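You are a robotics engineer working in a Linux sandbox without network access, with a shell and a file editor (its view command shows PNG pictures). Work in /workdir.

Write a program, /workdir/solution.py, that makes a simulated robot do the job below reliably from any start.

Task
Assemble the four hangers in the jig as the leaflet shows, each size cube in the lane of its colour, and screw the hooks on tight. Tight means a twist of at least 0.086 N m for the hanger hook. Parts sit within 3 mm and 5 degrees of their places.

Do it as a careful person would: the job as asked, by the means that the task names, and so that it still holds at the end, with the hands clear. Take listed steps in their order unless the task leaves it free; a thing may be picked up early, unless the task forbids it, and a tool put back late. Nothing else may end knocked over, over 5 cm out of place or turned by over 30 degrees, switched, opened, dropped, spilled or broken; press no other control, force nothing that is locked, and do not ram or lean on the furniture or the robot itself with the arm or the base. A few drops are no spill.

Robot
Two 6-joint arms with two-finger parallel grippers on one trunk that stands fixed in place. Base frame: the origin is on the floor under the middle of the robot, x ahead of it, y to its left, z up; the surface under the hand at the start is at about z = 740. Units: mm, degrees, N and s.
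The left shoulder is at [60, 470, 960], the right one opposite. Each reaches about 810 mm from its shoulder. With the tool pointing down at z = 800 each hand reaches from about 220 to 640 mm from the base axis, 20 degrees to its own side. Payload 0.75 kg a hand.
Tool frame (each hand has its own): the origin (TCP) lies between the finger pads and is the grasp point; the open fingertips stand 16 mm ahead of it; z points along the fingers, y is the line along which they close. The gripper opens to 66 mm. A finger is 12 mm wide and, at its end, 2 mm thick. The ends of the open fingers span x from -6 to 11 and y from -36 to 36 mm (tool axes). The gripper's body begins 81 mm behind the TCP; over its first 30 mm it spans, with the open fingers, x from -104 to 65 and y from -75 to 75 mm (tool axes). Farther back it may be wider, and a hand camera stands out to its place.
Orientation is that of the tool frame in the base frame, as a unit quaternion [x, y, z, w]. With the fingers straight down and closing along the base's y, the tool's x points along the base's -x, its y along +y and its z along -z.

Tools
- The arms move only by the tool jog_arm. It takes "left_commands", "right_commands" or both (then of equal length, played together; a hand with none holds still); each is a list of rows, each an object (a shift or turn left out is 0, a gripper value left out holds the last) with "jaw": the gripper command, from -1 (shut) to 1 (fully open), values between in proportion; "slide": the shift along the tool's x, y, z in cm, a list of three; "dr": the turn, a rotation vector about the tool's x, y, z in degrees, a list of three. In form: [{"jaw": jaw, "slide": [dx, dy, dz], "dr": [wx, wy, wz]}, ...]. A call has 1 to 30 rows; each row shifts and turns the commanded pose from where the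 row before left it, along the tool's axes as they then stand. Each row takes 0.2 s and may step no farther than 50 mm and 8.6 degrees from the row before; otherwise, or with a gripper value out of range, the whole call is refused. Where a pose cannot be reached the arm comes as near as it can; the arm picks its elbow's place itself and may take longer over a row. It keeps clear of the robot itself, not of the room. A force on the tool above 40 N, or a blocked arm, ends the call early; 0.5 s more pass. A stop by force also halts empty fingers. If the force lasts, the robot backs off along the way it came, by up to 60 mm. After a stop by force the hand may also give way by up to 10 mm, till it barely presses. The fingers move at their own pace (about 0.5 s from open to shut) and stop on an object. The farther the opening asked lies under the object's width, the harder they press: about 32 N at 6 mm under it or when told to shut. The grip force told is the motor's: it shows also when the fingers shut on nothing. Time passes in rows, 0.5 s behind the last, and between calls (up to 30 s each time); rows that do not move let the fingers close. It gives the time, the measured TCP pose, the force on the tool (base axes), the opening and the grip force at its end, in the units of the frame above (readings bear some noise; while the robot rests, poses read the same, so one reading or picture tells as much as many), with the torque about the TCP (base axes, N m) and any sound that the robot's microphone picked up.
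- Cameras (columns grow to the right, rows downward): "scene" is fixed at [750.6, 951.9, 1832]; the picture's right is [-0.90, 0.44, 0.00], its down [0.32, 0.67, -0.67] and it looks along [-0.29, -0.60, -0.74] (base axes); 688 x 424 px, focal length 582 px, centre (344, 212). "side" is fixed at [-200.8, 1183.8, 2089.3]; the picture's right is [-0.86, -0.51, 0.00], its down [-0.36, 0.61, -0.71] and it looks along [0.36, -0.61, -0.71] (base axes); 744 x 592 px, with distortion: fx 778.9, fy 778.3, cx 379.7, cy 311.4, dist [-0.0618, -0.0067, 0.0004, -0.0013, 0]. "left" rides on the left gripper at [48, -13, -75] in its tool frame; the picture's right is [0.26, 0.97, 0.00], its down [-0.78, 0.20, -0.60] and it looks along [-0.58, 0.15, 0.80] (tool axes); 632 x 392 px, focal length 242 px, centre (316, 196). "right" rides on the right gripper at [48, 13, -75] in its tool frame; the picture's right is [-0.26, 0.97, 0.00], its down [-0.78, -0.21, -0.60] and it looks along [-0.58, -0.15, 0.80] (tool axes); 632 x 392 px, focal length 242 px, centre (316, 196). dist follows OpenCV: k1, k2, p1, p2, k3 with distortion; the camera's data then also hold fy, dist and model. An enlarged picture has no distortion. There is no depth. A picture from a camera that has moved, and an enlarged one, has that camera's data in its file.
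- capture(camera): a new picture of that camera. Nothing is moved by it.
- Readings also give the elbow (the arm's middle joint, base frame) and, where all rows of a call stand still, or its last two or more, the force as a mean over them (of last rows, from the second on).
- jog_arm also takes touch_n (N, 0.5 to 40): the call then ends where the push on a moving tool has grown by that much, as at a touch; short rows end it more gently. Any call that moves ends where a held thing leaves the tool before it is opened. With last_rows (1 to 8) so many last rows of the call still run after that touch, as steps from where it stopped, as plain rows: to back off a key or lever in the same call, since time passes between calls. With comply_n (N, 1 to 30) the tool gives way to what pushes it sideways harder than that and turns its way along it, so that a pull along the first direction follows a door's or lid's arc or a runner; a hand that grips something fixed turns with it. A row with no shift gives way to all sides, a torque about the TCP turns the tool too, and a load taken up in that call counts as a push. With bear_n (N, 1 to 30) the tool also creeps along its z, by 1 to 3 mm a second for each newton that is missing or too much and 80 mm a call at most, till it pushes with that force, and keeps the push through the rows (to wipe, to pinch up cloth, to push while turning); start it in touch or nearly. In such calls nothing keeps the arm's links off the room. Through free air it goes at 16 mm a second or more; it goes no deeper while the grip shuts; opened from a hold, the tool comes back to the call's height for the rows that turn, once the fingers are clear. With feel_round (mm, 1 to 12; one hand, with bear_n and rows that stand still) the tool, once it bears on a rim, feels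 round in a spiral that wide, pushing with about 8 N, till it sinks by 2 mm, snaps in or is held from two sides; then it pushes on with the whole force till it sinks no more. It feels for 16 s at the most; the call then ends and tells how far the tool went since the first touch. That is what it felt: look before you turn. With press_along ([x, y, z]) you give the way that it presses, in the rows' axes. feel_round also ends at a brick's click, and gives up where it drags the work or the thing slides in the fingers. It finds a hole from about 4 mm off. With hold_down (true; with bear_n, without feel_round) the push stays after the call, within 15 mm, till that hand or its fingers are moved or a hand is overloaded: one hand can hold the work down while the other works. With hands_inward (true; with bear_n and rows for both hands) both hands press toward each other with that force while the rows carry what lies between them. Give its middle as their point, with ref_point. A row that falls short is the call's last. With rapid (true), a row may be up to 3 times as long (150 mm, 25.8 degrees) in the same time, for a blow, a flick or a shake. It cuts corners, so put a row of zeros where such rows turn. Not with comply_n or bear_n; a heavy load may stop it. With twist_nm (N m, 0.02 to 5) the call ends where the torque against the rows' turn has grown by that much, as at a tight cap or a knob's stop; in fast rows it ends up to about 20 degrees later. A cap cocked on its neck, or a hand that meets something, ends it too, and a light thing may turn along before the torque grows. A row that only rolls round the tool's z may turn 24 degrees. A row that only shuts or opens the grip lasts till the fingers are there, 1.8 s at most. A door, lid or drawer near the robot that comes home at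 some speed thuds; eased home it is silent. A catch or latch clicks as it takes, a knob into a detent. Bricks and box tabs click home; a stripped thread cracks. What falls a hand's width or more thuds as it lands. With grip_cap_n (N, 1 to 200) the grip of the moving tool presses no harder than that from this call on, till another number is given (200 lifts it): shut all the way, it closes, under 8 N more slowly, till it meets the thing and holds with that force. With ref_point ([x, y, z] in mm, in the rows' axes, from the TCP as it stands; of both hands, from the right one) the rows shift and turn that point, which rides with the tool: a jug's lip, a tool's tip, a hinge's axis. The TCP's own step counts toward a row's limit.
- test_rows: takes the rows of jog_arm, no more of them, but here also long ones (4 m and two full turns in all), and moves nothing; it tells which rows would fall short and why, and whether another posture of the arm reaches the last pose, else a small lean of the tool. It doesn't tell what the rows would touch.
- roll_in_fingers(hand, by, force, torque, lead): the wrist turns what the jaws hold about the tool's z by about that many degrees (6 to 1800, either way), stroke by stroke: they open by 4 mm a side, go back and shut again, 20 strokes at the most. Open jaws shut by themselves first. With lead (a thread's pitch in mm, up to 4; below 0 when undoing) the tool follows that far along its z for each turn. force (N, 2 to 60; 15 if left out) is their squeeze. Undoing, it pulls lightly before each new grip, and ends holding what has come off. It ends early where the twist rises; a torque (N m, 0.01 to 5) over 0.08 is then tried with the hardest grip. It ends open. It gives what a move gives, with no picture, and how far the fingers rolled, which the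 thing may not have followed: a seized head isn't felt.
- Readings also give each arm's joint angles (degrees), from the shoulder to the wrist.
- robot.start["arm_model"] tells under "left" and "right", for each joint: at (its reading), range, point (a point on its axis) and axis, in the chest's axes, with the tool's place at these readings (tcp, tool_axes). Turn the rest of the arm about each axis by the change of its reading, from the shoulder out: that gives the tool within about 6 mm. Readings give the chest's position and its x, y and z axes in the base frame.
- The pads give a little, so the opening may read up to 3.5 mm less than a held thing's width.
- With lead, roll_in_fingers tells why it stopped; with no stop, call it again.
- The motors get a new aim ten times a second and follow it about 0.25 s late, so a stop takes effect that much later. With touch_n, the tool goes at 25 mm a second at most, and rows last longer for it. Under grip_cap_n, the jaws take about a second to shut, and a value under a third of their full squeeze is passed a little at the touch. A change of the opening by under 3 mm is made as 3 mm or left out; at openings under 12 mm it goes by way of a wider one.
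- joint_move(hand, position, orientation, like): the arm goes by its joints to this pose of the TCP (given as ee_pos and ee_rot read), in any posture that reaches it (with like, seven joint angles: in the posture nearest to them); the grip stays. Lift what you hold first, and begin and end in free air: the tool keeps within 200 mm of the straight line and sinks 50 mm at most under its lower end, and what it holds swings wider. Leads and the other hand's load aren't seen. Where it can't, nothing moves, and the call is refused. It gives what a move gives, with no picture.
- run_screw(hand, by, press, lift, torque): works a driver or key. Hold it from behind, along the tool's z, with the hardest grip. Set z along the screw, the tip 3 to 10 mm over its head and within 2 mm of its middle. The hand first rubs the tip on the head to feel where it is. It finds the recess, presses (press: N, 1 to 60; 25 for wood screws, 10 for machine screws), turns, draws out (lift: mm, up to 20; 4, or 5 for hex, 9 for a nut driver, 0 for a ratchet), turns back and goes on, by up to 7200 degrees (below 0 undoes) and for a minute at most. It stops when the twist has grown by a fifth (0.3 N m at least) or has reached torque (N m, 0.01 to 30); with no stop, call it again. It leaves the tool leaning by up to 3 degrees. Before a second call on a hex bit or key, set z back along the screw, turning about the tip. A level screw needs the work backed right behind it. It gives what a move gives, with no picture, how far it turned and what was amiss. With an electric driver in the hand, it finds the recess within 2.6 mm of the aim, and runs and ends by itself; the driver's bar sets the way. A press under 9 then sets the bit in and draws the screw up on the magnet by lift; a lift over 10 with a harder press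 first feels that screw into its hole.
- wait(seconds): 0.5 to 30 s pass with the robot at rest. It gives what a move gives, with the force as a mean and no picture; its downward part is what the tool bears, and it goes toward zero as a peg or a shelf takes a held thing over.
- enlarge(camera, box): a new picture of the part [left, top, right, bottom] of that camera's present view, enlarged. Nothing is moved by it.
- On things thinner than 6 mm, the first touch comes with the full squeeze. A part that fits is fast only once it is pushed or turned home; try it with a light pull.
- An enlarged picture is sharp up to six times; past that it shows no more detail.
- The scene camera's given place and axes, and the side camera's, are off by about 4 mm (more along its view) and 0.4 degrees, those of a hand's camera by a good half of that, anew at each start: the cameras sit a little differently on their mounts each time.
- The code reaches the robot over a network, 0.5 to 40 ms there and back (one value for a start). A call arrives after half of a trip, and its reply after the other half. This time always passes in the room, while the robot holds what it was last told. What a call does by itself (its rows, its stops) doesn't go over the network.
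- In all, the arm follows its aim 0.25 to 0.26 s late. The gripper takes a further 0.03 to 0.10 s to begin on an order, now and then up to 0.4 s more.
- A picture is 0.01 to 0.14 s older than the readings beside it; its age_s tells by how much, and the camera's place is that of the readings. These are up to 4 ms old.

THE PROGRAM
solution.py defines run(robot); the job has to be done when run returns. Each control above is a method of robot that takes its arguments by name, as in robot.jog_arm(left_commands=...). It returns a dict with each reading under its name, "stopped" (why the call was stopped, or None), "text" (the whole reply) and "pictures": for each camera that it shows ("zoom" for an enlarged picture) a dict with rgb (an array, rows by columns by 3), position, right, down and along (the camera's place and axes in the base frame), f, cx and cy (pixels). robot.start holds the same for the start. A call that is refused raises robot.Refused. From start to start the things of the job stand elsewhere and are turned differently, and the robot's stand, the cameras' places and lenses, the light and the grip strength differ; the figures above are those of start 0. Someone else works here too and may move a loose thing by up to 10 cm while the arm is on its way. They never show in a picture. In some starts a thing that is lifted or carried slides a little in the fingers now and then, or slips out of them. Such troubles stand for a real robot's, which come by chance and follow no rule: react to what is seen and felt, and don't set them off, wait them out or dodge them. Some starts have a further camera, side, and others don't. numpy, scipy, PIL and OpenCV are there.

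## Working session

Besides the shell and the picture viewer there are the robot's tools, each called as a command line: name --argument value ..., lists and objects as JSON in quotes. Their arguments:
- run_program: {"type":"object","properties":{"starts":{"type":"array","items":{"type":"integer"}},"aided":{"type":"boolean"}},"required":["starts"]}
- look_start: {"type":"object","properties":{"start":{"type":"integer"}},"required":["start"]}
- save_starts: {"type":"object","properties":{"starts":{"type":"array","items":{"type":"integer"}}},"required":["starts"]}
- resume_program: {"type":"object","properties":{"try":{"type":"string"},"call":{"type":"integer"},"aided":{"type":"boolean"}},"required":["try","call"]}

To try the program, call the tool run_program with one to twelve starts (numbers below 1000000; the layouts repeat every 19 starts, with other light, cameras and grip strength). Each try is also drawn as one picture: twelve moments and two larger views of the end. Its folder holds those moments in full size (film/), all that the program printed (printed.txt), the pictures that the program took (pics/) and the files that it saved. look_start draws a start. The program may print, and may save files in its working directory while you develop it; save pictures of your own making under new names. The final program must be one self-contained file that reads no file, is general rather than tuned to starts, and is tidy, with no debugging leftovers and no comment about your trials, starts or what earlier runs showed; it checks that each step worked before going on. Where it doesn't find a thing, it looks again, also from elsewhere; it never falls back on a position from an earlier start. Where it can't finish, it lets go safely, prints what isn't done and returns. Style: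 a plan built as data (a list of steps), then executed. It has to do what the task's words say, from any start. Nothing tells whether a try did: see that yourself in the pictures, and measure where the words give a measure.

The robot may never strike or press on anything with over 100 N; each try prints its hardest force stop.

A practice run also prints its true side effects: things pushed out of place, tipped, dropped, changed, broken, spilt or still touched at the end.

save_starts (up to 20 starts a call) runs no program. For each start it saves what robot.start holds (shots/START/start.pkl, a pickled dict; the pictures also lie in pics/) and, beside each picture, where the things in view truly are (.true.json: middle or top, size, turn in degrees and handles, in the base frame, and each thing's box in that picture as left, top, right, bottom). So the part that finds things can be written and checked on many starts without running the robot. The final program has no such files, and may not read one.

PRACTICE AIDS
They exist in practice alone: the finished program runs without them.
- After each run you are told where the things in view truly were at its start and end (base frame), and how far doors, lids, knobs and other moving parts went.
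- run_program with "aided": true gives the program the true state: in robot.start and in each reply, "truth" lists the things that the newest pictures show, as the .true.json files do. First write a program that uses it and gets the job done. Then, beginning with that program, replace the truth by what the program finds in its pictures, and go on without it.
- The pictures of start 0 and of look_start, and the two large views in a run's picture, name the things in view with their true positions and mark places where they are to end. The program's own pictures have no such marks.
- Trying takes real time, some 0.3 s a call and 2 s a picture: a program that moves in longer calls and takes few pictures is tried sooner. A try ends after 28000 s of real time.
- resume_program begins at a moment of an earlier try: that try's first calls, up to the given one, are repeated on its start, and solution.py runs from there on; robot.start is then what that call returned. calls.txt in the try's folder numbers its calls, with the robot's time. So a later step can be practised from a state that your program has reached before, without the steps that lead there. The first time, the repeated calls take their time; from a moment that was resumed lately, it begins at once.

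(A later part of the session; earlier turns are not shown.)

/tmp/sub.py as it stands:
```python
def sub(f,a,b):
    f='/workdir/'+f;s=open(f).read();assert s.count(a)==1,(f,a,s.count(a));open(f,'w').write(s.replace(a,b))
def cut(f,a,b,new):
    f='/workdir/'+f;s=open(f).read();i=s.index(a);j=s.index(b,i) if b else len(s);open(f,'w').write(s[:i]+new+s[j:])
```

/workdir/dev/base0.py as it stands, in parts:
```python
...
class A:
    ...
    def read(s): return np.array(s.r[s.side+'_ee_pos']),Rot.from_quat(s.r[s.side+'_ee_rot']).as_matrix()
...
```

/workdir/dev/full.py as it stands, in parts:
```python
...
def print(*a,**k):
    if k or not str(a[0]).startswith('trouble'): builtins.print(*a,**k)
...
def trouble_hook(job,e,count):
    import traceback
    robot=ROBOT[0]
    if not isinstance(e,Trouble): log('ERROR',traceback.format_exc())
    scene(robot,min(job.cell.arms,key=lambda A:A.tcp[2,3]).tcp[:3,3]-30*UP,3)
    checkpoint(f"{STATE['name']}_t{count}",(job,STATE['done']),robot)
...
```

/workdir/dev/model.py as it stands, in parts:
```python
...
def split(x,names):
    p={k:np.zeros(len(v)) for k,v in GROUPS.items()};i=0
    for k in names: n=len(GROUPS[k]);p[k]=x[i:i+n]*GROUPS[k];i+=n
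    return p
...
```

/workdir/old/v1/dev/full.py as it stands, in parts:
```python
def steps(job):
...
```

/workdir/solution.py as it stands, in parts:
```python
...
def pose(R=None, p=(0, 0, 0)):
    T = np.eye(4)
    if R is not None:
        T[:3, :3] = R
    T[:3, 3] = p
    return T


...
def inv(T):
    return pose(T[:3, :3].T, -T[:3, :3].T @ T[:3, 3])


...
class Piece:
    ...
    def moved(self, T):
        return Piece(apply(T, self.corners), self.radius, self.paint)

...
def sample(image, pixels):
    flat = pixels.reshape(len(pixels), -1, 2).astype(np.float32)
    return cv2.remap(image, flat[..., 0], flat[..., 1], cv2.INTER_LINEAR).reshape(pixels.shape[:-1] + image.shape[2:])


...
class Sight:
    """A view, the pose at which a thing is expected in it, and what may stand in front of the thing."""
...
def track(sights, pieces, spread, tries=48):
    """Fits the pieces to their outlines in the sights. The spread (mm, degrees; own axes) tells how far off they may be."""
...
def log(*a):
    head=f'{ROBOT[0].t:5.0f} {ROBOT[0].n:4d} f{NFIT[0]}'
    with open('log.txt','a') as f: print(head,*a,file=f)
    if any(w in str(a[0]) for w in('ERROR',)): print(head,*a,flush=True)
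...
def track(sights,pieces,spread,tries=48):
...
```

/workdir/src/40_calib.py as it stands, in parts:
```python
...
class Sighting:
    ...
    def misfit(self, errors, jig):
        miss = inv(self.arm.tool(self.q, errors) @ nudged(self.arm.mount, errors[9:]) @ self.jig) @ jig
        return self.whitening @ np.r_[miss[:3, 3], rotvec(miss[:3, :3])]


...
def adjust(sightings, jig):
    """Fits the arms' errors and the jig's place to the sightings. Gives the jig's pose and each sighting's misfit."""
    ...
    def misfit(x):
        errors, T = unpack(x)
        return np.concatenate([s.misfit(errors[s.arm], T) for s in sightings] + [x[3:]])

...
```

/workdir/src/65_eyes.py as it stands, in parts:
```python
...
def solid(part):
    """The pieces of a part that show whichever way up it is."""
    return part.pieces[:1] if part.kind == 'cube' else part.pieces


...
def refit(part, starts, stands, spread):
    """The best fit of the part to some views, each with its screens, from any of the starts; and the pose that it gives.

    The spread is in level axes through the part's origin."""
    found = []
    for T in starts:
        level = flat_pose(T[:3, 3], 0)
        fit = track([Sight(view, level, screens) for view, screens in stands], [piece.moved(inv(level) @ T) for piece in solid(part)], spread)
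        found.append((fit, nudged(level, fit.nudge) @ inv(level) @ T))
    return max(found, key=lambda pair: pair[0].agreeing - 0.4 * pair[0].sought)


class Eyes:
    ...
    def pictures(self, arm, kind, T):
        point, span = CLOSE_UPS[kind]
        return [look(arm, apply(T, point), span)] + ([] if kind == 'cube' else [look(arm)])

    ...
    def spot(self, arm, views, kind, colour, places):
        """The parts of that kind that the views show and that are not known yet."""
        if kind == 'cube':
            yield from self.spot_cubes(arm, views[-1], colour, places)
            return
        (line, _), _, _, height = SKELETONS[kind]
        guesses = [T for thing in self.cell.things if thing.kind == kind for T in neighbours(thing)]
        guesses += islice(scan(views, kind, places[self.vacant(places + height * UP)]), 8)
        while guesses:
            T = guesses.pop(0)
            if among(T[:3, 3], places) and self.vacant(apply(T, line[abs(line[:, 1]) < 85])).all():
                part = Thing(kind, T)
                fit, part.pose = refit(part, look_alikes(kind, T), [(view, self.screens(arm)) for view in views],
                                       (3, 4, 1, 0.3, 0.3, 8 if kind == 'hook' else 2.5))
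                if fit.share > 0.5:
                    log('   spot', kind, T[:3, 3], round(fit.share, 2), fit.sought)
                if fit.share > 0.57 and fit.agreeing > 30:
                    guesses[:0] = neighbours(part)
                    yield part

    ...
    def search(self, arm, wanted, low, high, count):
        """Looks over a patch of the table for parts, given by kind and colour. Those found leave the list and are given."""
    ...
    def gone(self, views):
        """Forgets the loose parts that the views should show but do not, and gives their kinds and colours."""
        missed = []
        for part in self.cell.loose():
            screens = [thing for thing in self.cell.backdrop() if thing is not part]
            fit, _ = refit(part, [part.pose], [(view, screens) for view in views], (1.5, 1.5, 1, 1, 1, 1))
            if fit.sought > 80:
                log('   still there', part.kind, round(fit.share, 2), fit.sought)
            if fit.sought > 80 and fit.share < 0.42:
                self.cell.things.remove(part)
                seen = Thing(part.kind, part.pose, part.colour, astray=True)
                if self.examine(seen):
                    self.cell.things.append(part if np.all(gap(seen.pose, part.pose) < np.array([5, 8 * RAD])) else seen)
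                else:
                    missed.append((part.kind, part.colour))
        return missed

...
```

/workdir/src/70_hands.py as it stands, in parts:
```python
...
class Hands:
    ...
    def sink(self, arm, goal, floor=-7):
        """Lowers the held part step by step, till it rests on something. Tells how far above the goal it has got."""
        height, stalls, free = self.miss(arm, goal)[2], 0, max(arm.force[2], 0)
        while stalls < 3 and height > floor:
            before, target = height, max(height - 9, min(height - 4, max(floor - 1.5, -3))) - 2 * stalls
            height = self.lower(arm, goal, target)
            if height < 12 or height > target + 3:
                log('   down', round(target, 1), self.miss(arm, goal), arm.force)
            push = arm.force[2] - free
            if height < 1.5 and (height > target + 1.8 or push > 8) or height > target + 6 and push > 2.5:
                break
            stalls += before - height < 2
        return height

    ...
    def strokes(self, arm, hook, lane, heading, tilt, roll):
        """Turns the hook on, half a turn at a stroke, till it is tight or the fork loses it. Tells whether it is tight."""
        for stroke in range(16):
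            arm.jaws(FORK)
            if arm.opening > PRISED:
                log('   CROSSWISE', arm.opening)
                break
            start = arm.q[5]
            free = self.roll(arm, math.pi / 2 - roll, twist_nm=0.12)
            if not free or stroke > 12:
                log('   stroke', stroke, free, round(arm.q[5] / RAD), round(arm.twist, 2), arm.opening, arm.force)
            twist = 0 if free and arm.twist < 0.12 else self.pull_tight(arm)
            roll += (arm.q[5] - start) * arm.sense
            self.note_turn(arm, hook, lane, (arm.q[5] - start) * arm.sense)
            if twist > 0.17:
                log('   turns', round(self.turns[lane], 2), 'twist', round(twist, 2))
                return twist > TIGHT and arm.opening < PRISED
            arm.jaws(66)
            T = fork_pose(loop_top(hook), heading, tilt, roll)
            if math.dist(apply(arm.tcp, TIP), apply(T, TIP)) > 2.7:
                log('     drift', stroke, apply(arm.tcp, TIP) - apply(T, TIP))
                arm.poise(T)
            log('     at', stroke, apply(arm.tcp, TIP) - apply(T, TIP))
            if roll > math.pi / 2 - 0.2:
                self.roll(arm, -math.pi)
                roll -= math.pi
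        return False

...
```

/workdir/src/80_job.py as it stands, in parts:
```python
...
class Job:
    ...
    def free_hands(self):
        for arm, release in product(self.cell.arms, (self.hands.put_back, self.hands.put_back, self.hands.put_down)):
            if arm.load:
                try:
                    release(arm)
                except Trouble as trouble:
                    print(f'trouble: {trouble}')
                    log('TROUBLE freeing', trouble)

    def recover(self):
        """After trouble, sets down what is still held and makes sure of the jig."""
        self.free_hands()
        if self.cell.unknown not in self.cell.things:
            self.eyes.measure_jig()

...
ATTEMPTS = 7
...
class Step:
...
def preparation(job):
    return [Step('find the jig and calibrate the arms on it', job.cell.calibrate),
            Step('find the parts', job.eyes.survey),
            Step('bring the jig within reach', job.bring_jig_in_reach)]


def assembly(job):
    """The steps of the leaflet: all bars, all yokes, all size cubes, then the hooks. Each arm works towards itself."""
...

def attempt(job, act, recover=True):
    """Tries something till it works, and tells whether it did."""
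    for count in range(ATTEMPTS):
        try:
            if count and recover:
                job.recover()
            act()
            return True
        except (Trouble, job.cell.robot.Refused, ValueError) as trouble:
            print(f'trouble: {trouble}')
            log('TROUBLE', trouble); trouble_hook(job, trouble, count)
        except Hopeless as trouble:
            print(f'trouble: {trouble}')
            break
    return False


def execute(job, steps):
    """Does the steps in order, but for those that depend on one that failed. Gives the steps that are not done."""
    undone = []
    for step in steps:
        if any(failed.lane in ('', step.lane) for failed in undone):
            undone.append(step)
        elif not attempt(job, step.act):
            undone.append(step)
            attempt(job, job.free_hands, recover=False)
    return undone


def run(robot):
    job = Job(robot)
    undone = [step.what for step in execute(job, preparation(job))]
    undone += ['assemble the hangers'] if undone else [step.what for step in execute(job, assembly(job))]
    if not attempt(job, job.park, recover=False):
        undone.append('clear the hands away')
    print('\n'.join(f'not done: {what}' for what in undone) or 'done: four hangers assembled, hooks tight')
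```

```bash
cd /workdir && cat src/40_calib.py src/50_cell.py; sed -n 100,126p src/36_strays.py; sed -n 155,162p src/35_find.py
```

```text
# ---------------------------------------------------------------- calibration

ERROR_SPREAD = np.r_[np.full(6, 3 * RAD), 2, 2, 10, np.full(3, 2.5), np.full(3, 0.25 * RAD)]


@dataclass
class Sighting:
    """Where the jig stood before a hand's camera at some joint readings."""
    arm: Arm
    q: np.ndarray
    jig: np.ndarray
    whitening: np.ndarray

    def misfit(self, errors, jig):
        miss = inv(self.arm.tool(self.q, errors) @ nudged(self.arm.mount, errors[9:]) @ self.jig) @ jig
        return self.whitening @ np.r_[miss[:3, 3], rotvec(miss[:3, :3])]


def sighting(arm, view, jig, fit):
    floor = np.diag(np.r_[np.full(3, 0.3), np.full(3, 0.04 * RAD)] ** 2)
    whitening = np.linalg.cholesky(np.linalg.inv(np.linalg.inv(fit.weight) + floor)).T
    return Sighting(arm, arm.q.copy(), inv(view.pose) @ jig, whitening)


def adjust(sightings, jig):
    """Fits the arms' errors and the jig's place to the sightings. Gives the jig's pose and each sighting's misfit."""
    arms = list(dict.fromkeys(s.arm for s in sightings))

    def unpack(x):
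        return dict(zip(arms, x[3:].reshape(-1, 15) * ERROR_SPREAD)), flat_pose((x[0], x[1], FLOOR_Z), x[2] * RAD)

    def misfit(x):
        errors, T = unpack(x)
        return np.concatenate([s.misfit(errors[s.arm], T) for s in sightings] + [x[3:]])

    start = np.concatenate([jig[:2, 3], [yaw_of(jig) / RAD]] + [arm.errors / ERROR_SPREAD for arm in arms])
    result = least_squares(misfit, start, loss='soft_l1', f_scale=2.5, max_nfev=40)
    errors, jig = unpack(result.x)
    for arm in arms:
        arm.errors = errors[arm]
    return jig, np.linalg.norm(result.fun[:6 * len(sightings)].reshape(-1, 6), axis=1)


def viewpoints(arm, target, headings, slants, rolls, distances):
    """The postures from which the arm's camera sees the target, in the part of its picture that the fingers leave free.

    Angles are in degrees: headings count from the shoulder's bearing, slants from straight down."""
    for heading, slant, roll, distance in product(headings, slants, rolls, distances):
        R = rot_z(arm.bearing(target) + heading * RAD) @ rot_y(math.pi - slant * RAD) @ rot_z((roll + 90) * RAD)
        q = arm.joints(pose(R @ rot_x(-14 * RAD), target - distance * R[:, 2]) @ inv(arm.lens))
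        if q is not None:
            yield q


# ---------------------------------------------------------------- the workplace

class Cell:
    """What is known of the workplace, and moves that keep clear of it."""

    def __init__(self, robot):
        self.robot = robot
        self.left, self.right = self.arms = [Arm(robot, 'left'), Arm(robot, 'right')]
        self.things = [fixture(np.eye(4), box((0, 1200), (-900, 900), (0, TABLE_Z)),
                               box((-200, 182), (-610, 610), (0, 838)),
                               *[box(*[(c - 62, c + 62) for c in arm.shoulder[:2]], (838, 960)) for arm in self.arms])]
        self.unknown = fixture(np.eye(4), box((0, 1200), (-900, 900), (0, 850)), box((660, 1200), (-420, 220), (0, 1000)))
        self.things.append(self.unknown)
        self.jig = self.bench = None
        self.jig_yaw = 0.0      # as it was found
        self.hangers = {colour: {} for colour in COLOURS}       # the parts that are in place, by kind

    def mounted(self):
        return [part for hanger in self.hangers.values() for part in hanger.values()]

    def move_jig(self, T):
        """Takes note that the jig, and what it holds, is at another place."""
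        shift = flat_pose((*T[:2, 3], FLOOR_Z), yaw_of(T)) @ inv(self.jig.pose)
        for thing in [self.jig] + self.mounted():
            thing.pose = shift @ thing.pose

    def ground(self, places):
        """The places, set down on the table, the tray or the jig's floor."""
        heights = np.full(len(places), TABLE_Z if self.bench else TRAY_Z)
        for thing, top in ((self.bench, TRAY_Z), (self.jig, FLOOR_Z)):
            if thing:
                corners, local = thing.pieces[0].corners, apply(inv(thing.pose), places)
                heights[((local > corners.min(0) - 4) & (local < corners.max(0) + 4))[:, :2].all(1)] = top
        return np.c_[places[:, :2], heights]

    def floors(self):
        return Obstacles([fixture(self.bench.pose, *self.bench.pieces[:2]), fixture(self.jig.pose, self.jig.pieces[0])])

    def rested(self, part):
        """The part's pose, with its lowest point on the ground if it is near it; a cube's with a face flat on it."""
        T, up = part.pose, max(np.r_[part.pose[:3, :3].T, -part.pose[:3, :3].T], key=lambda axis: axis[2])
        if part.kind == 'cube' and up[2] > math.cos(8 * RAD):
            T = pose(swing(up, UP) @ T[:3, :3], part.place)
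        rise = self.ground(part.place[None])[0, 2] - apply(T, part_points(part.kind))[:, 2].min()
        return raised(T, rise) if abs(rise) < 4 else part.pose

    def way_out(self, part):
        """How far the part has to go straight up to be clear of everything."""
        room, points = self.scenery(part), apply(part.pose, part_points(part.kind))
        needed = np.where(room.distances(points) < -6, -math.inf, 7)        # deep in an obstacle's box, the box is too large
        return next((rise for rise in range(25, 100, 6) if (room.distances(points + rise * UP, 8) > needed).all()), 100)

    def buried(self, part):
        """Whether another part lies over this one."""
        room, points = self.scenery(part), apply(part.pose, part_points(part.kind))
        return min(room.clearance(points + rise * UP, 1) for rise in range(8, 40, 6)) < -3.5

    def loose(self):
        return [thing for thing in self.things if thing.kind in HANDLING and thing not in self.mounted()]

    def backdrop(self):
        """All that is known to be in the pictures, with the paint of the tray and of the jig's floor."""
        return ([thing for thing in self.things if thing.kind not in ('fixture', 'bench')]
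                + [fixture(self.bench.pose, *TRAY), fixture(self.jig.pose, *PATCHES, *STICKERS)])

    def other(self, arm):
        return self.right if arm is self.left else self.left

    def scenery(self, *but):
        return Obstacles([thing for thing in self.things if thing not in but], any(thing.astray for thing in but))

    def around(self, arm, *but):
        """Everything that the arm may hit, the other arm included."""
        other = self.other(arm)
        return [thing for thing in self.things if thing not in (arm.load, other.load, *but)] + other.body() + (
            [] if other.load in but else other.carried())

    def obstacles(self, arm, *but):
        return Obstacles(self.around(arm, *but))

    def detours(self, arm, goal):
        """Lists of postures on the way to the goal: ever higher arches, and ever wider swerves."""
        ends, arches, swerves = [(q, arm.tool(q)[2, 3]) for q in (arm.q, goal)], [], []
        for rise in (0, 20, 40, 60, 80, 100, 125, 150, 200, 250, 310):
            top = min(z for _, z in ends) + rise
            via = [arm.lifted(q, top - z) for q, z in ends if top > z]
            if all(q is not None for q in via):
                arches.append(via)
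        random = np.random.default_rng(0)
        for spread in np.linspace(8, 30, 120) * RAD:
            swerve, rise = random.normal(size=6) * spread, random.uniform(20, 120)
            first, last = (arm.lifted(q, rise) for q, _ in ends)
            if first is not None and last is not None:
                swerves.append([first, np.clip((first + last) / 2 + swerve, *arm.limits.T), last])
        return arches, swerves

    def route(self, arm, goal):
        """The most direct way to the goal that keeps clear of everything, as joint vectors."""
        room = self.obstacles(arm)
        ends = [(arm.tool(q), room.clearance(arm.bulk(q))) for q in (arm.q, goal)]

        def clear(q):
            margin = min([ample] + [0.8 * tight - 1 + 0.2 * gap(arm.tool(q), T)[0] for T, tight in ends])
            return room.clearance(arm.bulk(q), 27) > margin

        arches, swerves = self.detours(arm, goal)
        for ample, via in [*product((26, 16), arches), *product((20, 12), swerves), *product((8,), arches)]:
            path = []
            for a, b in zip([arm.q] + via, via + [goal]):
                length, angle = gap(arm.tool(a), arm.tool(b))
                path += [a + share * (b - a) for share in eased(max(length / 36, angle / (7 * RAD), abs(b - a).max() / (9 * RAD)))]
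            if all(map(clear, via + path + [(a + b) / 2 for a, b in zip([arm.q] + path, path)])):
                return path
        raise Trouble(f'no clear way for the {arm.side} arm')

    def travel(self, arm, goal):
        arm.travel(self.route(arm, goal))

    def park(self, arm):
        side = np.sign(arm.shoulder[1])
        T = pose(hand_axes(0, 0), (arm.shoulder[0] + 260, arm.shoulder[1] - 30 * side, 1030))
        if gap(arm.tcp, T)[0] > 20:
            self.travel(arm, arm.posture(T))

    def make_room(self, arm):
        if not self.other(arm).load:
            self.park(self.other(arm))

    def free_views(self, arm, postures, margin=30):
        room = self.obstacles(arm)
        return [q for q in postures if arm.strain(q) < 0.7 and room.clearance(arm.bulk(q), margin) >= margin]

    def find_jig(self, arm):
        """Looks round from above till the empty jig is seen."""
        for heading, reach in product((50, 35, 65), (470, 380)):
            R = hand_axes(-np.sign(arm.shoulder[1]) * heading * RAD, 10 * RAD)
            self.travel(arm, arm.joints(pose(R, (arm.shoulder + reach * unit(-R[:, 0] * (1, 1, 0))) * (1, 1, 0) + 990 * UP)))
            view = look(arm)
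            found = measure_empty_jig(view)
            if found:
                return sighting(arm, view, *found), found[0]
        raise Trouble('the jig is not to be seen')

    def calibrate(self):
        """Finds the jig, and from pictures of it how the hands truly stand at given readings."""
        self.jig = self.jig or Thing('jig', np.eye(4))
        sightings = []
        for arm in self.arms:
            self.park(arm)
            arm.reset_aim()
        for arm in reversed(self.arms):
            first, rough = self.find_jig(arm)
            own = [first]
            jig = adjust(own, rough)[0]
            options = self.free_views(arm, viewpoints(arm, apply(jig, (0, 25, 0)), (-40, -20, 0, 20, 40), (10, 22, 34, 46),
                                                      (-50, -25, 0, 25, 50), (240, 310)), 25)
            visited = [arm.q]
            while len(own) < 8 and len(visited) < 15:
                spread = np.array([min(np.linalg.norm(q - old) for old in visited) for q in options])
                near = np.array([np.linalg.norm(q - arm.q) for q in options])
                visited.append(options[int(np.argmax(spread - 0.35 * near))])
                self.travel(arm, visited[-1])
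                view = look(arm)
                found = measure_empty_jig(view)
                if found:
                    own.append(sighting(arm, view, *found))
                    jig = adjust(own, jig)[0]
            self.park(arm)
            sightings += own
        self.jig.pose, misfits = adjust(sightings, jig)
        log('misfits', misfits.round(1))
        self.jig_yaw = yaw_of(self.jig.pose)
        self.things.append(self.jig)
        best = np.argsort(-scores(R, p))[:count]
        jolts = random.normal(size=(len(best), 40, 6)) * step * np.linspace(0, 1.5, 40)[:, None]
        turned = R[best, None] @ Rotation.from_rotvec((jolts[..., 3:] / levers).reshape(-1, 3)).as_matrix().reshape(-1, 40, 3, 3)
        moved = (p[best] + R[best] @ middle)[:, None] + jolts[..., :3] - turned @ middle
        kept = np.arange(len(best)), scores(turned, moved).argmax(1)
        R, p = turned[kept], moved[kept]
    given = []
    for score, T in sorted(zip(scores(R, p), map(pose, R, p)), key=lambda pair: -pair[0]):
        if score > 0.4 and all(np.linalg.norm(apply(T, inner)[:, None] - old, axis=2).min(1).max() > 7 for old in given):
            given.append(apply(T, inner))
            log('     guess', round(score, 2), T[:3, 3], T[:3, 2])
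            yield T


def stray_poses(views, things, floors, kind, colour, low, high):
    """Poses between low and high at which the views may show a part that is not among the things."""
    sights, marks = [(view, drawn(view, things)) for view in views], cores(kind, colour)
    spacing, random = max(np.prod(high - low) / 1.5e6, 1.5 ** 3) ** (1 / 3), np.random.default_rng(0)
    traces = {paint: Traces(sights, floors, paint, low, high, spacing) for paint in marks}

    def scores(R, p):
        return sum(traces[paint].at(points @ R.swapaxes(-1, -2) + p[..., None, :]).sum(-1)
                   for paint, points in marks.items()) / sum(map(len, marks.values()))

    reach, count, each = {'cube': (30, 5, 2), 'hook': (65, 10, 2)}.get(kind, (230, 3, 3))
    for points, weights in islice(next(iter(traces.values())).clusters(reach), count):
        yield from islice(best_matches(random.choice(points, 300000, p=weights / weights.sum()), marks, scores, random), each)
        facing, pixels = unit(view.eye - points[32, 32]) @ (T @ A)[:3, 0], view.project(points)
        if (facing > 0.25 and view.shows(pixels, 1).all()
                and not Obstacles([view.fingers]).hide(view.eye, points[8::24, 8::24].reshape(-1, 3)).any()):
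            rgb = sample(view.rgb, pixels)
            score += facing * cv2.matchTemplate(rgb.max(2) if colour == 'yellow' else channel(rgb, axis=2), pattern, cv2.TM_CCOEFF_NORMED).max()
    return score
```

```bash
cd /workdir && cat dev/full.py dev/debug.py; cat /tmp/sub.py; sed -n 150,156p src/35_find.py; grep -n "adjust(" src/*.py dev/*.py
```

```text
# dev: whole pipeline with checkpoints; INJECT = {kind: share of the carry at which the jaws open}
STATE={}
import builtins
def print(*a,**k):
    if k or not str(a[0]).startswith('trouble'): builtins.print(*a,**k)
def short(step):
    w=step.what.split()
    return {'find':'calibrate' if w[2]=='jig' else 'survey','bring':'jig'}.get(w[0]) or ('screw' if w[0]=='screw' else w[2])+'_'+step.lane
def upgrade(job):
    C=job.cell
    if not hasattr(C,'jig_yaw'): C.jig_yaw=yaw_of(C.jig.pose)
    if not hasattr(job.hands,'turns'): job.hands.turns=dict.fromkeys(COLOURS,0.)
    if not hasattr(job,'failed'): job.failed=[]
    Grip.cant=np.eye(4)
    for A in C.arms:
        if not hasattr(A,'range'): A.range=A.limits-A.SPARE
        if not hasattr(A,'gains'): A.gains=1.0
        if not hasattr(A,'grip'): A.grip=A.source=None
def trouble_hook(job,e,count):
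    import traceback
    robot=ROBOT[0]
    if not isinstance(e,Trouble): log('ERROR',traceback.format_exc())
    scene(robot,min(job.cell.arms,key=lambda A:A.tcp[2,3]).tcp[:3,3]-30*UP,3)
    checkpoint(f"{STATE['name']}_t{count}",(job,STATE['done']),robot)
def injector(job,plan):
    import random
    C=job.cell;travel=Cell.travel;rnd=random.Random(int(ROBOT[0].n)+len(plan))
    def bad(self,arm,goal):
        key=STATE['name']
        if arm.load and key in plan:
            share=plan.pop(key);path=self.route(arm,goal);arm.wish=arm.q.copy();arm.drift[:]=0
            rows=arm.rows(path[:max(1,int(len(path)*share) if share<=1 else share)]);rows[-1]=dict(rows[-1],jaw=arm.grip.opening/33-1)
            try: arm.play(rows+[{}]*2)
            except Trouble as e: pass
            arm.slipped=True;log('DROPPED',arm.load.kind,(arm.tcp@arm.hold)[:3,3]);raise Trouble('injected drop')
        travel(self,arm,goal)
    Cell.travel=bad
def pick(robot):
    import re
    def when(p):
        d,f=os.path.split(p);return float(re.findall(r'\['+f[3:-4]+r' call \d+ t (\d+)',open(d+'/log.txt').read())[-1])
    return min([p if p[0]=='/' else '/workdir/runs/'+p for p in RESUME.split('+')],key=lambda p:abs(when(p)-robot.start['t']))
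def run(robot):
    global RESUME
    if RESUME:
        RESUME=pick(robot);print(RESUME)
        (job,done),robot=restore(RESUME,robot);ROBOT[0]=robot;upgrade(job)
    else: robot=ROBOT[0]=Counting(robot);job=Job(robot);done=[]
    stop,*drops=STOP.split(',');STATE['done']=done
    if drops and drops[0].startswith('random'):
        import random
        r=random.Random(int(robot.start['pictures']['left']['rgb'].sum()))
        plan={f'{k}_{r.choice(COLOURS)}':r.choice([r.randint(3,10),r.randint(3,10),r.randint(3,10),r.uniform(.2,.99)]) for k in r.sample(list(HANDLING),int(drops[0][6:] or 4))};log('plan',plan);injector(job,plan);drops=[]
    if drops: injector(job,{d.split('=')[0]:float(d.split('=')[1]) for d in drops})
    failed=set();first=RESUME and '_t' in RESUME.split('/')[-1]
    for stage in(preparation,assembly):
        for step in stage(job):
            name=STATE['name']=short(step)
            if name in done or step.lane in failed: continue
            if stop and name.startswith(stop): return
            if first: first=False;attempt(job,job.recover,False)
            if execute(job,[step]):
                print('FAILED',name);log('FAILED',name);failed.add(step.lane)
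                if not step.lane or drops: return
                continue
            done.append(name);checkpoint(name,(job,done),robot)
    attempt(job,job.park,False)
    verdict(job);scene(robot,job.cell.jig.place+60*UP,4)
    import resource
    print('END t',robot.t,'failed',failed,'MB',resource.getrusage(0).ru_maxrss//1024)

# ---- dev only
import pickle,sys,types,os,time
def _register():
    m=types.ModuleType('<run_path>');m.__dict__.update(globals());sys.modules['<run_path>']=m
class Counting:
    def __init__(s,robot,n=0): s._r=robot;s.n=n;s.start=robot.start;s.Refused=robot.Refused;s.t=0;s.last=None
    def __getattr__(s,k):
        f=getattr(s._r,k)
        def g(**kw):
            s.n+=1;r=f(**kw);s.t=r.get('t',s.t);s.last=r;return r
        return g
class _P(pickle.Pickler):
    def persistent_id(s,o): return 'robot' if isinstance(o,Counting) else None
def checkpoint(name,obj,robot):
    _register()
    with open(f'ck_{name}.pkl','wb') as f: _P(f).dump((obj,robot.n,robot.start))
    with open('log.txt','a') as f: print(f'[{name} call {robot.n} t {robot.t:.0f} cpu {time.process_time():.0f}]',file=f)
def restore(path,robot):
    _register();R=Counting(robot)
    class U(pickle.Unpickler):
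        def persistent_load(s,p): return R
    obj,R.n,R.start=U(open(path,'rb')).load();return obj,R
np.set_printoptions(precision=2,suppress=True,linewidth=200)
def sub(f,a,b):
    f='/workdir/'+f;s=open(f).read();assert s.count(a)==1,(f,a,s.count(a));open(f,'w').write(s.replace(a,b))
def cut(f,a,b,new):
    f='/workdir/'+f;s=open(f).read();i=s.index(a);j=s.index(b,i) if b else len(s);open(f,'w').write(s[:i]+new+s[j:])
             + [(pose(rot_y(side * 90 * RAD)), face_pattern('', -1), np.max) for side in (-1, 1)])
    marks = np.stack(np.meshgrid([8], np.linspace(-8, 8, 65), np.linspace(8, -8, 65)), -1)[:, 0].transpose(1, 0, 2)
    score = 0.0
    for A, pattern, channel in faces:
        points = apply(T @ A, marks)
        facing, pixels = unit(view.eye - points[32, 32]) @ (T @ A)[:3, 0], view.project(points)
        if (facing > 0.25 and view.shows(pixels, 1).all()
src/40_calib.py:27:def adjust(sightings, jig):
src/50_cell.py:156:            jig = adjust(own, rough)[0]
src/50_cell.py:169:                    jig = adjust(own, jig)[0]
src/50_cell.py:172:        self.jig.pose, misfits = adjust(sightings, jig)
```

```bash
cd /workdir && cp -r src old/v9_src && python3 - <<'E'
exec(open('/tmp/sub.py').read())
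sub('src/40_calib.py',"Gives the jig's pose and each sighting's misfit.","Gives the jig's pose.")
sub('src/40_calib.py',"    return jig, np.linalg.norm(result.fun[:6 * len(sightings)].reshape(-1, 6), axis=1)\n","    return jig\n")
sub('src/50_cell.py',"adjust(own, rough)[0]","adjust(own, rough)")
sub('src/50_cell.py',"adjust(own, jig)[0]","adjust(own, jig)")
sub('src/50_cell.py',"        self.jig.pose, misfits = adjust(sightings, jig)\n        log('misfits', misfits.round(1))\n","        self.jig.pose = adjust(sightings, jig)\n")
sub('src/65_eyes.py',"                if fit.share > 0.5:\n                    log('   spot'","                if fit.share > 0.5: log('   spot'")
sub('src/65_eyes.py',"            if fit.sought > 80:\n                log(","            if fit.sought > 80: log(")
sub('src/70_hands.py',"            if height < 12 or height > target + 3:\n                log(","            if height < 12 or height > target + 3: log(")
sub('src/70_hands.py',"            if not free or stroke > 12:\n                log('   stroke', stroke, free","            if not free: log('   stroke', free")
sub('src/70_hands.py',"for stroke in range(16):","for _ in range(16):")
sub('src/70_hands.py',"log('     drift', stroke, ","log('     drift', ")
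sub('src/70_hands.py',"log('     at', stroke, ","log('     at', ")
sub('src/35_find.py',"""            rgb = sample(view.rgb, pixels)
            score += facing * cv2.matchTemplate(rgb.max(2) if colour == 'yellow' else channel(rgb, axis=2), pattern, cv2.TM_CCOEFF_NORMED).max()
""","""            grey = (np.max if colour == 'yellow' else channel)(sample(view.rgb, pixels), axis=2)
            score += facing * cv2.matchTemplate(grey, pattern, cv2.TM_CCOEFF_NORMED).max()
""")
sub('src/65_eyes.py',"""        fit = track([Sight(view, level, screens) for view, screens in stands], [piece.moved(inv(level) @ T) for piece in solid(part)], spread)
""","""        pieces = [piece.moved(inv(level) @ T) for piece in solid(part)]
        fit = track([Sight(view, level, screens) for view, screens in stands], pieces, spread)
""")
cut('src/80_job.py','def attempt(job','def execute(','''def attempt(job, step, recover=True):
    """Tries a step till it works, and tells whether it did. Whatever went wrong, the hands are freed before the next try."""
    for count in range(ATTEMPTS):
        try:
            if count and recover:
                job.recover()
            step.act()
            return True
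        except Exception as trouble:
            print(f'trouble at "{step.what}": {trouble}')
            log('TROUBLE', trouble); trouble_hook(job, trouble, count)
            if isinstance(trouble, Hopeless):
                break
    return False


''')
sub('src/80_job.py',"""        elif not attempt(job, step.act):
            undone.append(step)
            attempt(job, job.free_hands, recover=False)
""","""        elif not attempt(job, step):
            undone.append(step)
            attempt(job, Step('let go', job.free_hands), recover=False)
""")
sub('src/80_job.py',"""    undone = [step.what for step in execute(job, preparation(job))]
    undone += ['assemble the hangers'] if undone else [step.what for step in execute(job, assembly(job))]
    if not attempt(job, job.park, recover=False):
        undone.append('clear the hands away')
""","""    undone = [step.what for step in execute(job, preparation(job))]
    undone += ['assemble the hangers'] if undone else [step.what for step in execute(job, assembly(job))]
    ending = Step('clear the hands away', job.park)
    if not attempt(job, ending, recover=False):
        undone.append(ending.what)
""")
sub('src/80_job.py',"print(f'trouble: {trouble}')","print(f'trouble at letting go: {trouble}')")
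sub('dev/full.py',"attempt(job,job.recover,False)","attempt(job,Step('recover',job.recover),False)")
sub('dev/full.py',"attempt(job,job.park,False)","attempt(job,Step('park',job.park),False)")
sub('dev/full.py',"if not isinstance(e,Trouble)","if not isinstance(e,(Trouble,Hopeless))")
E
cat > final.py <<'E'
import glob,re,ast,py_compile
DOC='''"""Assembles four hangers in their jig: bars, yokes, size cubes, and hooks screwed on tight.

The arms are first calibrated on the jig with the cameras on the hands. All things are found and measured by fitting
their known shapes to pictures. The plan, at the end of the file, is a list of steps. Each step checks its result;
a part that has slipped or been moved is looked for, and the step is tried again.

Lengths are in mm and angles in radians, unless said otherwise. Poses are 4 x 4 matrices.
"""
'''
s=''.join(open(f).read() for f in sorted(glob.glob('/workdir/src/*.py')))
s=DOC+'\n'.join(l for l in s.split('\n') if not re.match(r'\s*(if .*: )?log\(',l))
assert not re.search(r'(?<![.\w])log\(',s)
open('/workdir/solution.py','w').write(s);py_compile.compile('/workdir/solution.py',doraise=True)
t=ast.parse(s)
names=[n.id for n in ast.walk(t) if isinstance(n,ast.Name) and isinstance(n.ctx,ast.Load)]+[n.attr for n in ast.walk(t) if isinstance(n,ast.Attribute) and isinstance(n.ctx,ast.Load)]
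defs=[n.name for n in ast.walk(t) if isinstance(n,(ast.FunctionDef,ast.ClassDef))]+[(a.asname or a.name) for n in t.body if isinstance(n,(ast.Import,ast.ImportFrom)) for a in n.names]
defs+=[n.id for b in t.body if isinstance(b,ast.Assign) for x in b.targets for n in ast.walk(x) if isinstance(n,ast.Name)]
defs+=[n.attr for n in ast.walk(t) if isinstance(n,ast.Attribute) and isinstance(n.ctx,ast.Store)]
defs+=[b.target.id for c in ast.walk(t) if isinstance(c,ast.ClassDef) for b in c.body if isinstance(b,ast.AnnAssign)]
print('unused',sorted({d for d in defs if d not in names and not d.startswith('__')}))
for f in ast.walk(t):
    if isinstance(f,ast.FunctionDef):
        st={n.id for n in ast.walk(f) if isinstance(n,ast.Name) and isinstance(n.ctx,ast.Store)}|{a.arg for a in f.args.args}
        ld={n.id for n in ast.walk(f) if isinstance(n,ast.Name) and isinstance(n.ctx,ast.Load)}
        if st-ld-{'_','self'}: print('unused local',f.name,st-ld-{'_','self'})
import builtins,symtable
g={}
exec(compile(s,'s','exec'),g)
def walk(tab):
    for y in tab.get_symbols():
        if y.is_global() and y.is_referenced() and y.get_name() not in g and not hasattr(builtins,y.get_name()): print('undefined',tab.get_name(),y.get_name())
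    for c in tab.get_children(): walk(c)
walk(symtable.symtable(s,'s','exec'))
print(len(s.split('\n')),'lines; long:',[i+1 for i,l in enumerate(s.split('\n')) if len(l)>140])
E
python3 final.py; grep -n "#" solution.py | grep -v "# -----" | cut -c1-190
```

```text
unused ['run']
unused local evidence {'doubt', 'pieces'}
undefined top a
undefined top y
undefined top colour
undefined top x
undefined top spans
undefined top spacing
undefined top piece
undefined top stem
undefined top side
undefined top h
undefined top t
undefined top z
undefined top A
2700 lines; long: []
166:LANES = dict(zip(COLOURS, (-105.0, -35.0, 35.0, 105.0)))    # across the jig; its y runs along the lanes
170:BLOCK_TOP = 24.0        # this and the next heights are above the jig's floor
172:LOOP_TOP, THREAD, PITCH = 73.0, 4.5, 0.8        # of a hook: the middle of its topmost wire, how far it screws down
207:                 [121, 0, 13.5], [125, 0, 9]])      # along it, underside, top
243:# A part's origin is on its axis, at its foot; a cube's is in its middle.
307:    astray: bool = False        # it has fallen or been moved, and may lie anyhow
383:        self.limits = self.range + self.SPARE       # plans keep within these
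384:        self.errors = np.zeros(15)      # of the joints' zeros (6), the shoulder's place (3), the camera's mount (6)
388:        self.aim = self.q - self.slack(self.q)[0]       # what the motors were last told
389:        self.wish = self.q.copy()                       # where that was meant to bring the joints
391:        self.load = self.grip = None                    # the part in the fingers, and how it was meant to be held
392:        self.source = None                              # the pose from which it was lifted, unless it was handed over
394:        self.grasp = self.hold = np.eye(4)              # its pose in the tool frame: when it was taken, and now
691:STEPS = 6       # kept as candidates for each point of an outline
747:    light = (rgb / 255) ** 1.4 * 255        # the scale on which a blurred edge is steepest at its true place
780:    nudge: np.ndarray       # of the expected pose
781:    weight: np.ndarray      # its inverse covariance, from the pictures alone
782:    agreeing: float         # points of the outline that were found
784:    score: float            # how likely the fit is, on a log scale, for each point sought
908:# The middle line of a part, how far beside it the ground shows, points just within and past its ends, and a point on its axis.
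1206:        self.jig_yaw = 0.0      # as it was found
1207:        self.hangers = {colour: {} for colour in COLOURS}       # the parts that are in place, by kind
1241:        needed = np.where(room.distances(points) < -6, -math.inf, 7)        # deep in an obstacle's box, the box is too large
1368:TIP = np.array([2.5, 0.0, 16.0])        # the middle of the fingertips, in the tool frame
1370:LIFT, HEADROOM = 25.0, 17.0             # off the ground; above a stud before coming down
1371:LAST_RESORT = 25.0                      # the cost of going on from a place for which no grip is known yet
1388:    pose: np.ndarray        # of the tool, in the part's frame
1389:    width: float            # between the pads
1390:    opening: int            # of the jaws, on the way in and out
1392:    stem: bool = False      # the pads lie on a round stem along the part's z
1393:    fine: bool = True       # sure enough for fitting the part
1394:    cant: np.ndarray = field(default_factory=pose)      # the turn that the part makes as the pads close on it
1401:    alike: list             # turns that leave the part as it was
1402:    hover: float            # from how far the hand comes in
1403:    entry: float            # how far above its place the part meets the stud or slot
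1404:    lead: tuple             # the point of the part that meets it
1405:    play: float             # how far off that may be
1406:    slide: float            # how far the part may slide in the fingers and still be carried
1407:    skew: float             # by how many degrees it may seem turned when it is in place
1457:        flip = pose(rot_z(math.pi * (part.kind == 'yoke' and point[1] < 0)))        # to the end that fine grips leave free
1534:    end: str                # 'place', 'slot', 'ground', or 'air' for the other hand to take it
1535:    cost: float             # of the whole way, later legs included
1583:    if part.kind in ('bar', 'yoke') and part.pose[2, 2] < 0.8:      # on its side, or leaning so far that it falls on its side
1629:            continue        # the last joint would have to go past its end
1666:PADS = TIP - 5 * UP         # where a part lies between the fingers, in the tool frame
2072:FORK, PRISED = 5.0, 11.5        # the jaws' opening on a hook's wire; one at which the wire no longer lies along the pads
2073:TIGHT = 0.27                    # the twist to which hooks are done up, with room for the friction in the reading
2081:        self.turns = dict.fromkeys(COLOURS, 0.0)        # by which each lane's hook has been screwed on
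2133:            if arm.force[2] > free + 5:        # the fingertips have met the ground
2281:            place = place @ pose(p=(0, np.clip(0.4 * (near - far), -1.2, 1.2), 0))        # away from the end that caught
2504:        self.failed = []        # legs that ended in trouble
2645:    lane: str = ''      # the colour of the hanger that it works on; without one, all later steps depend on it
```

```bash
cd /workdir && cp solution.py old/final_060.py
```

```text
(no output)
```

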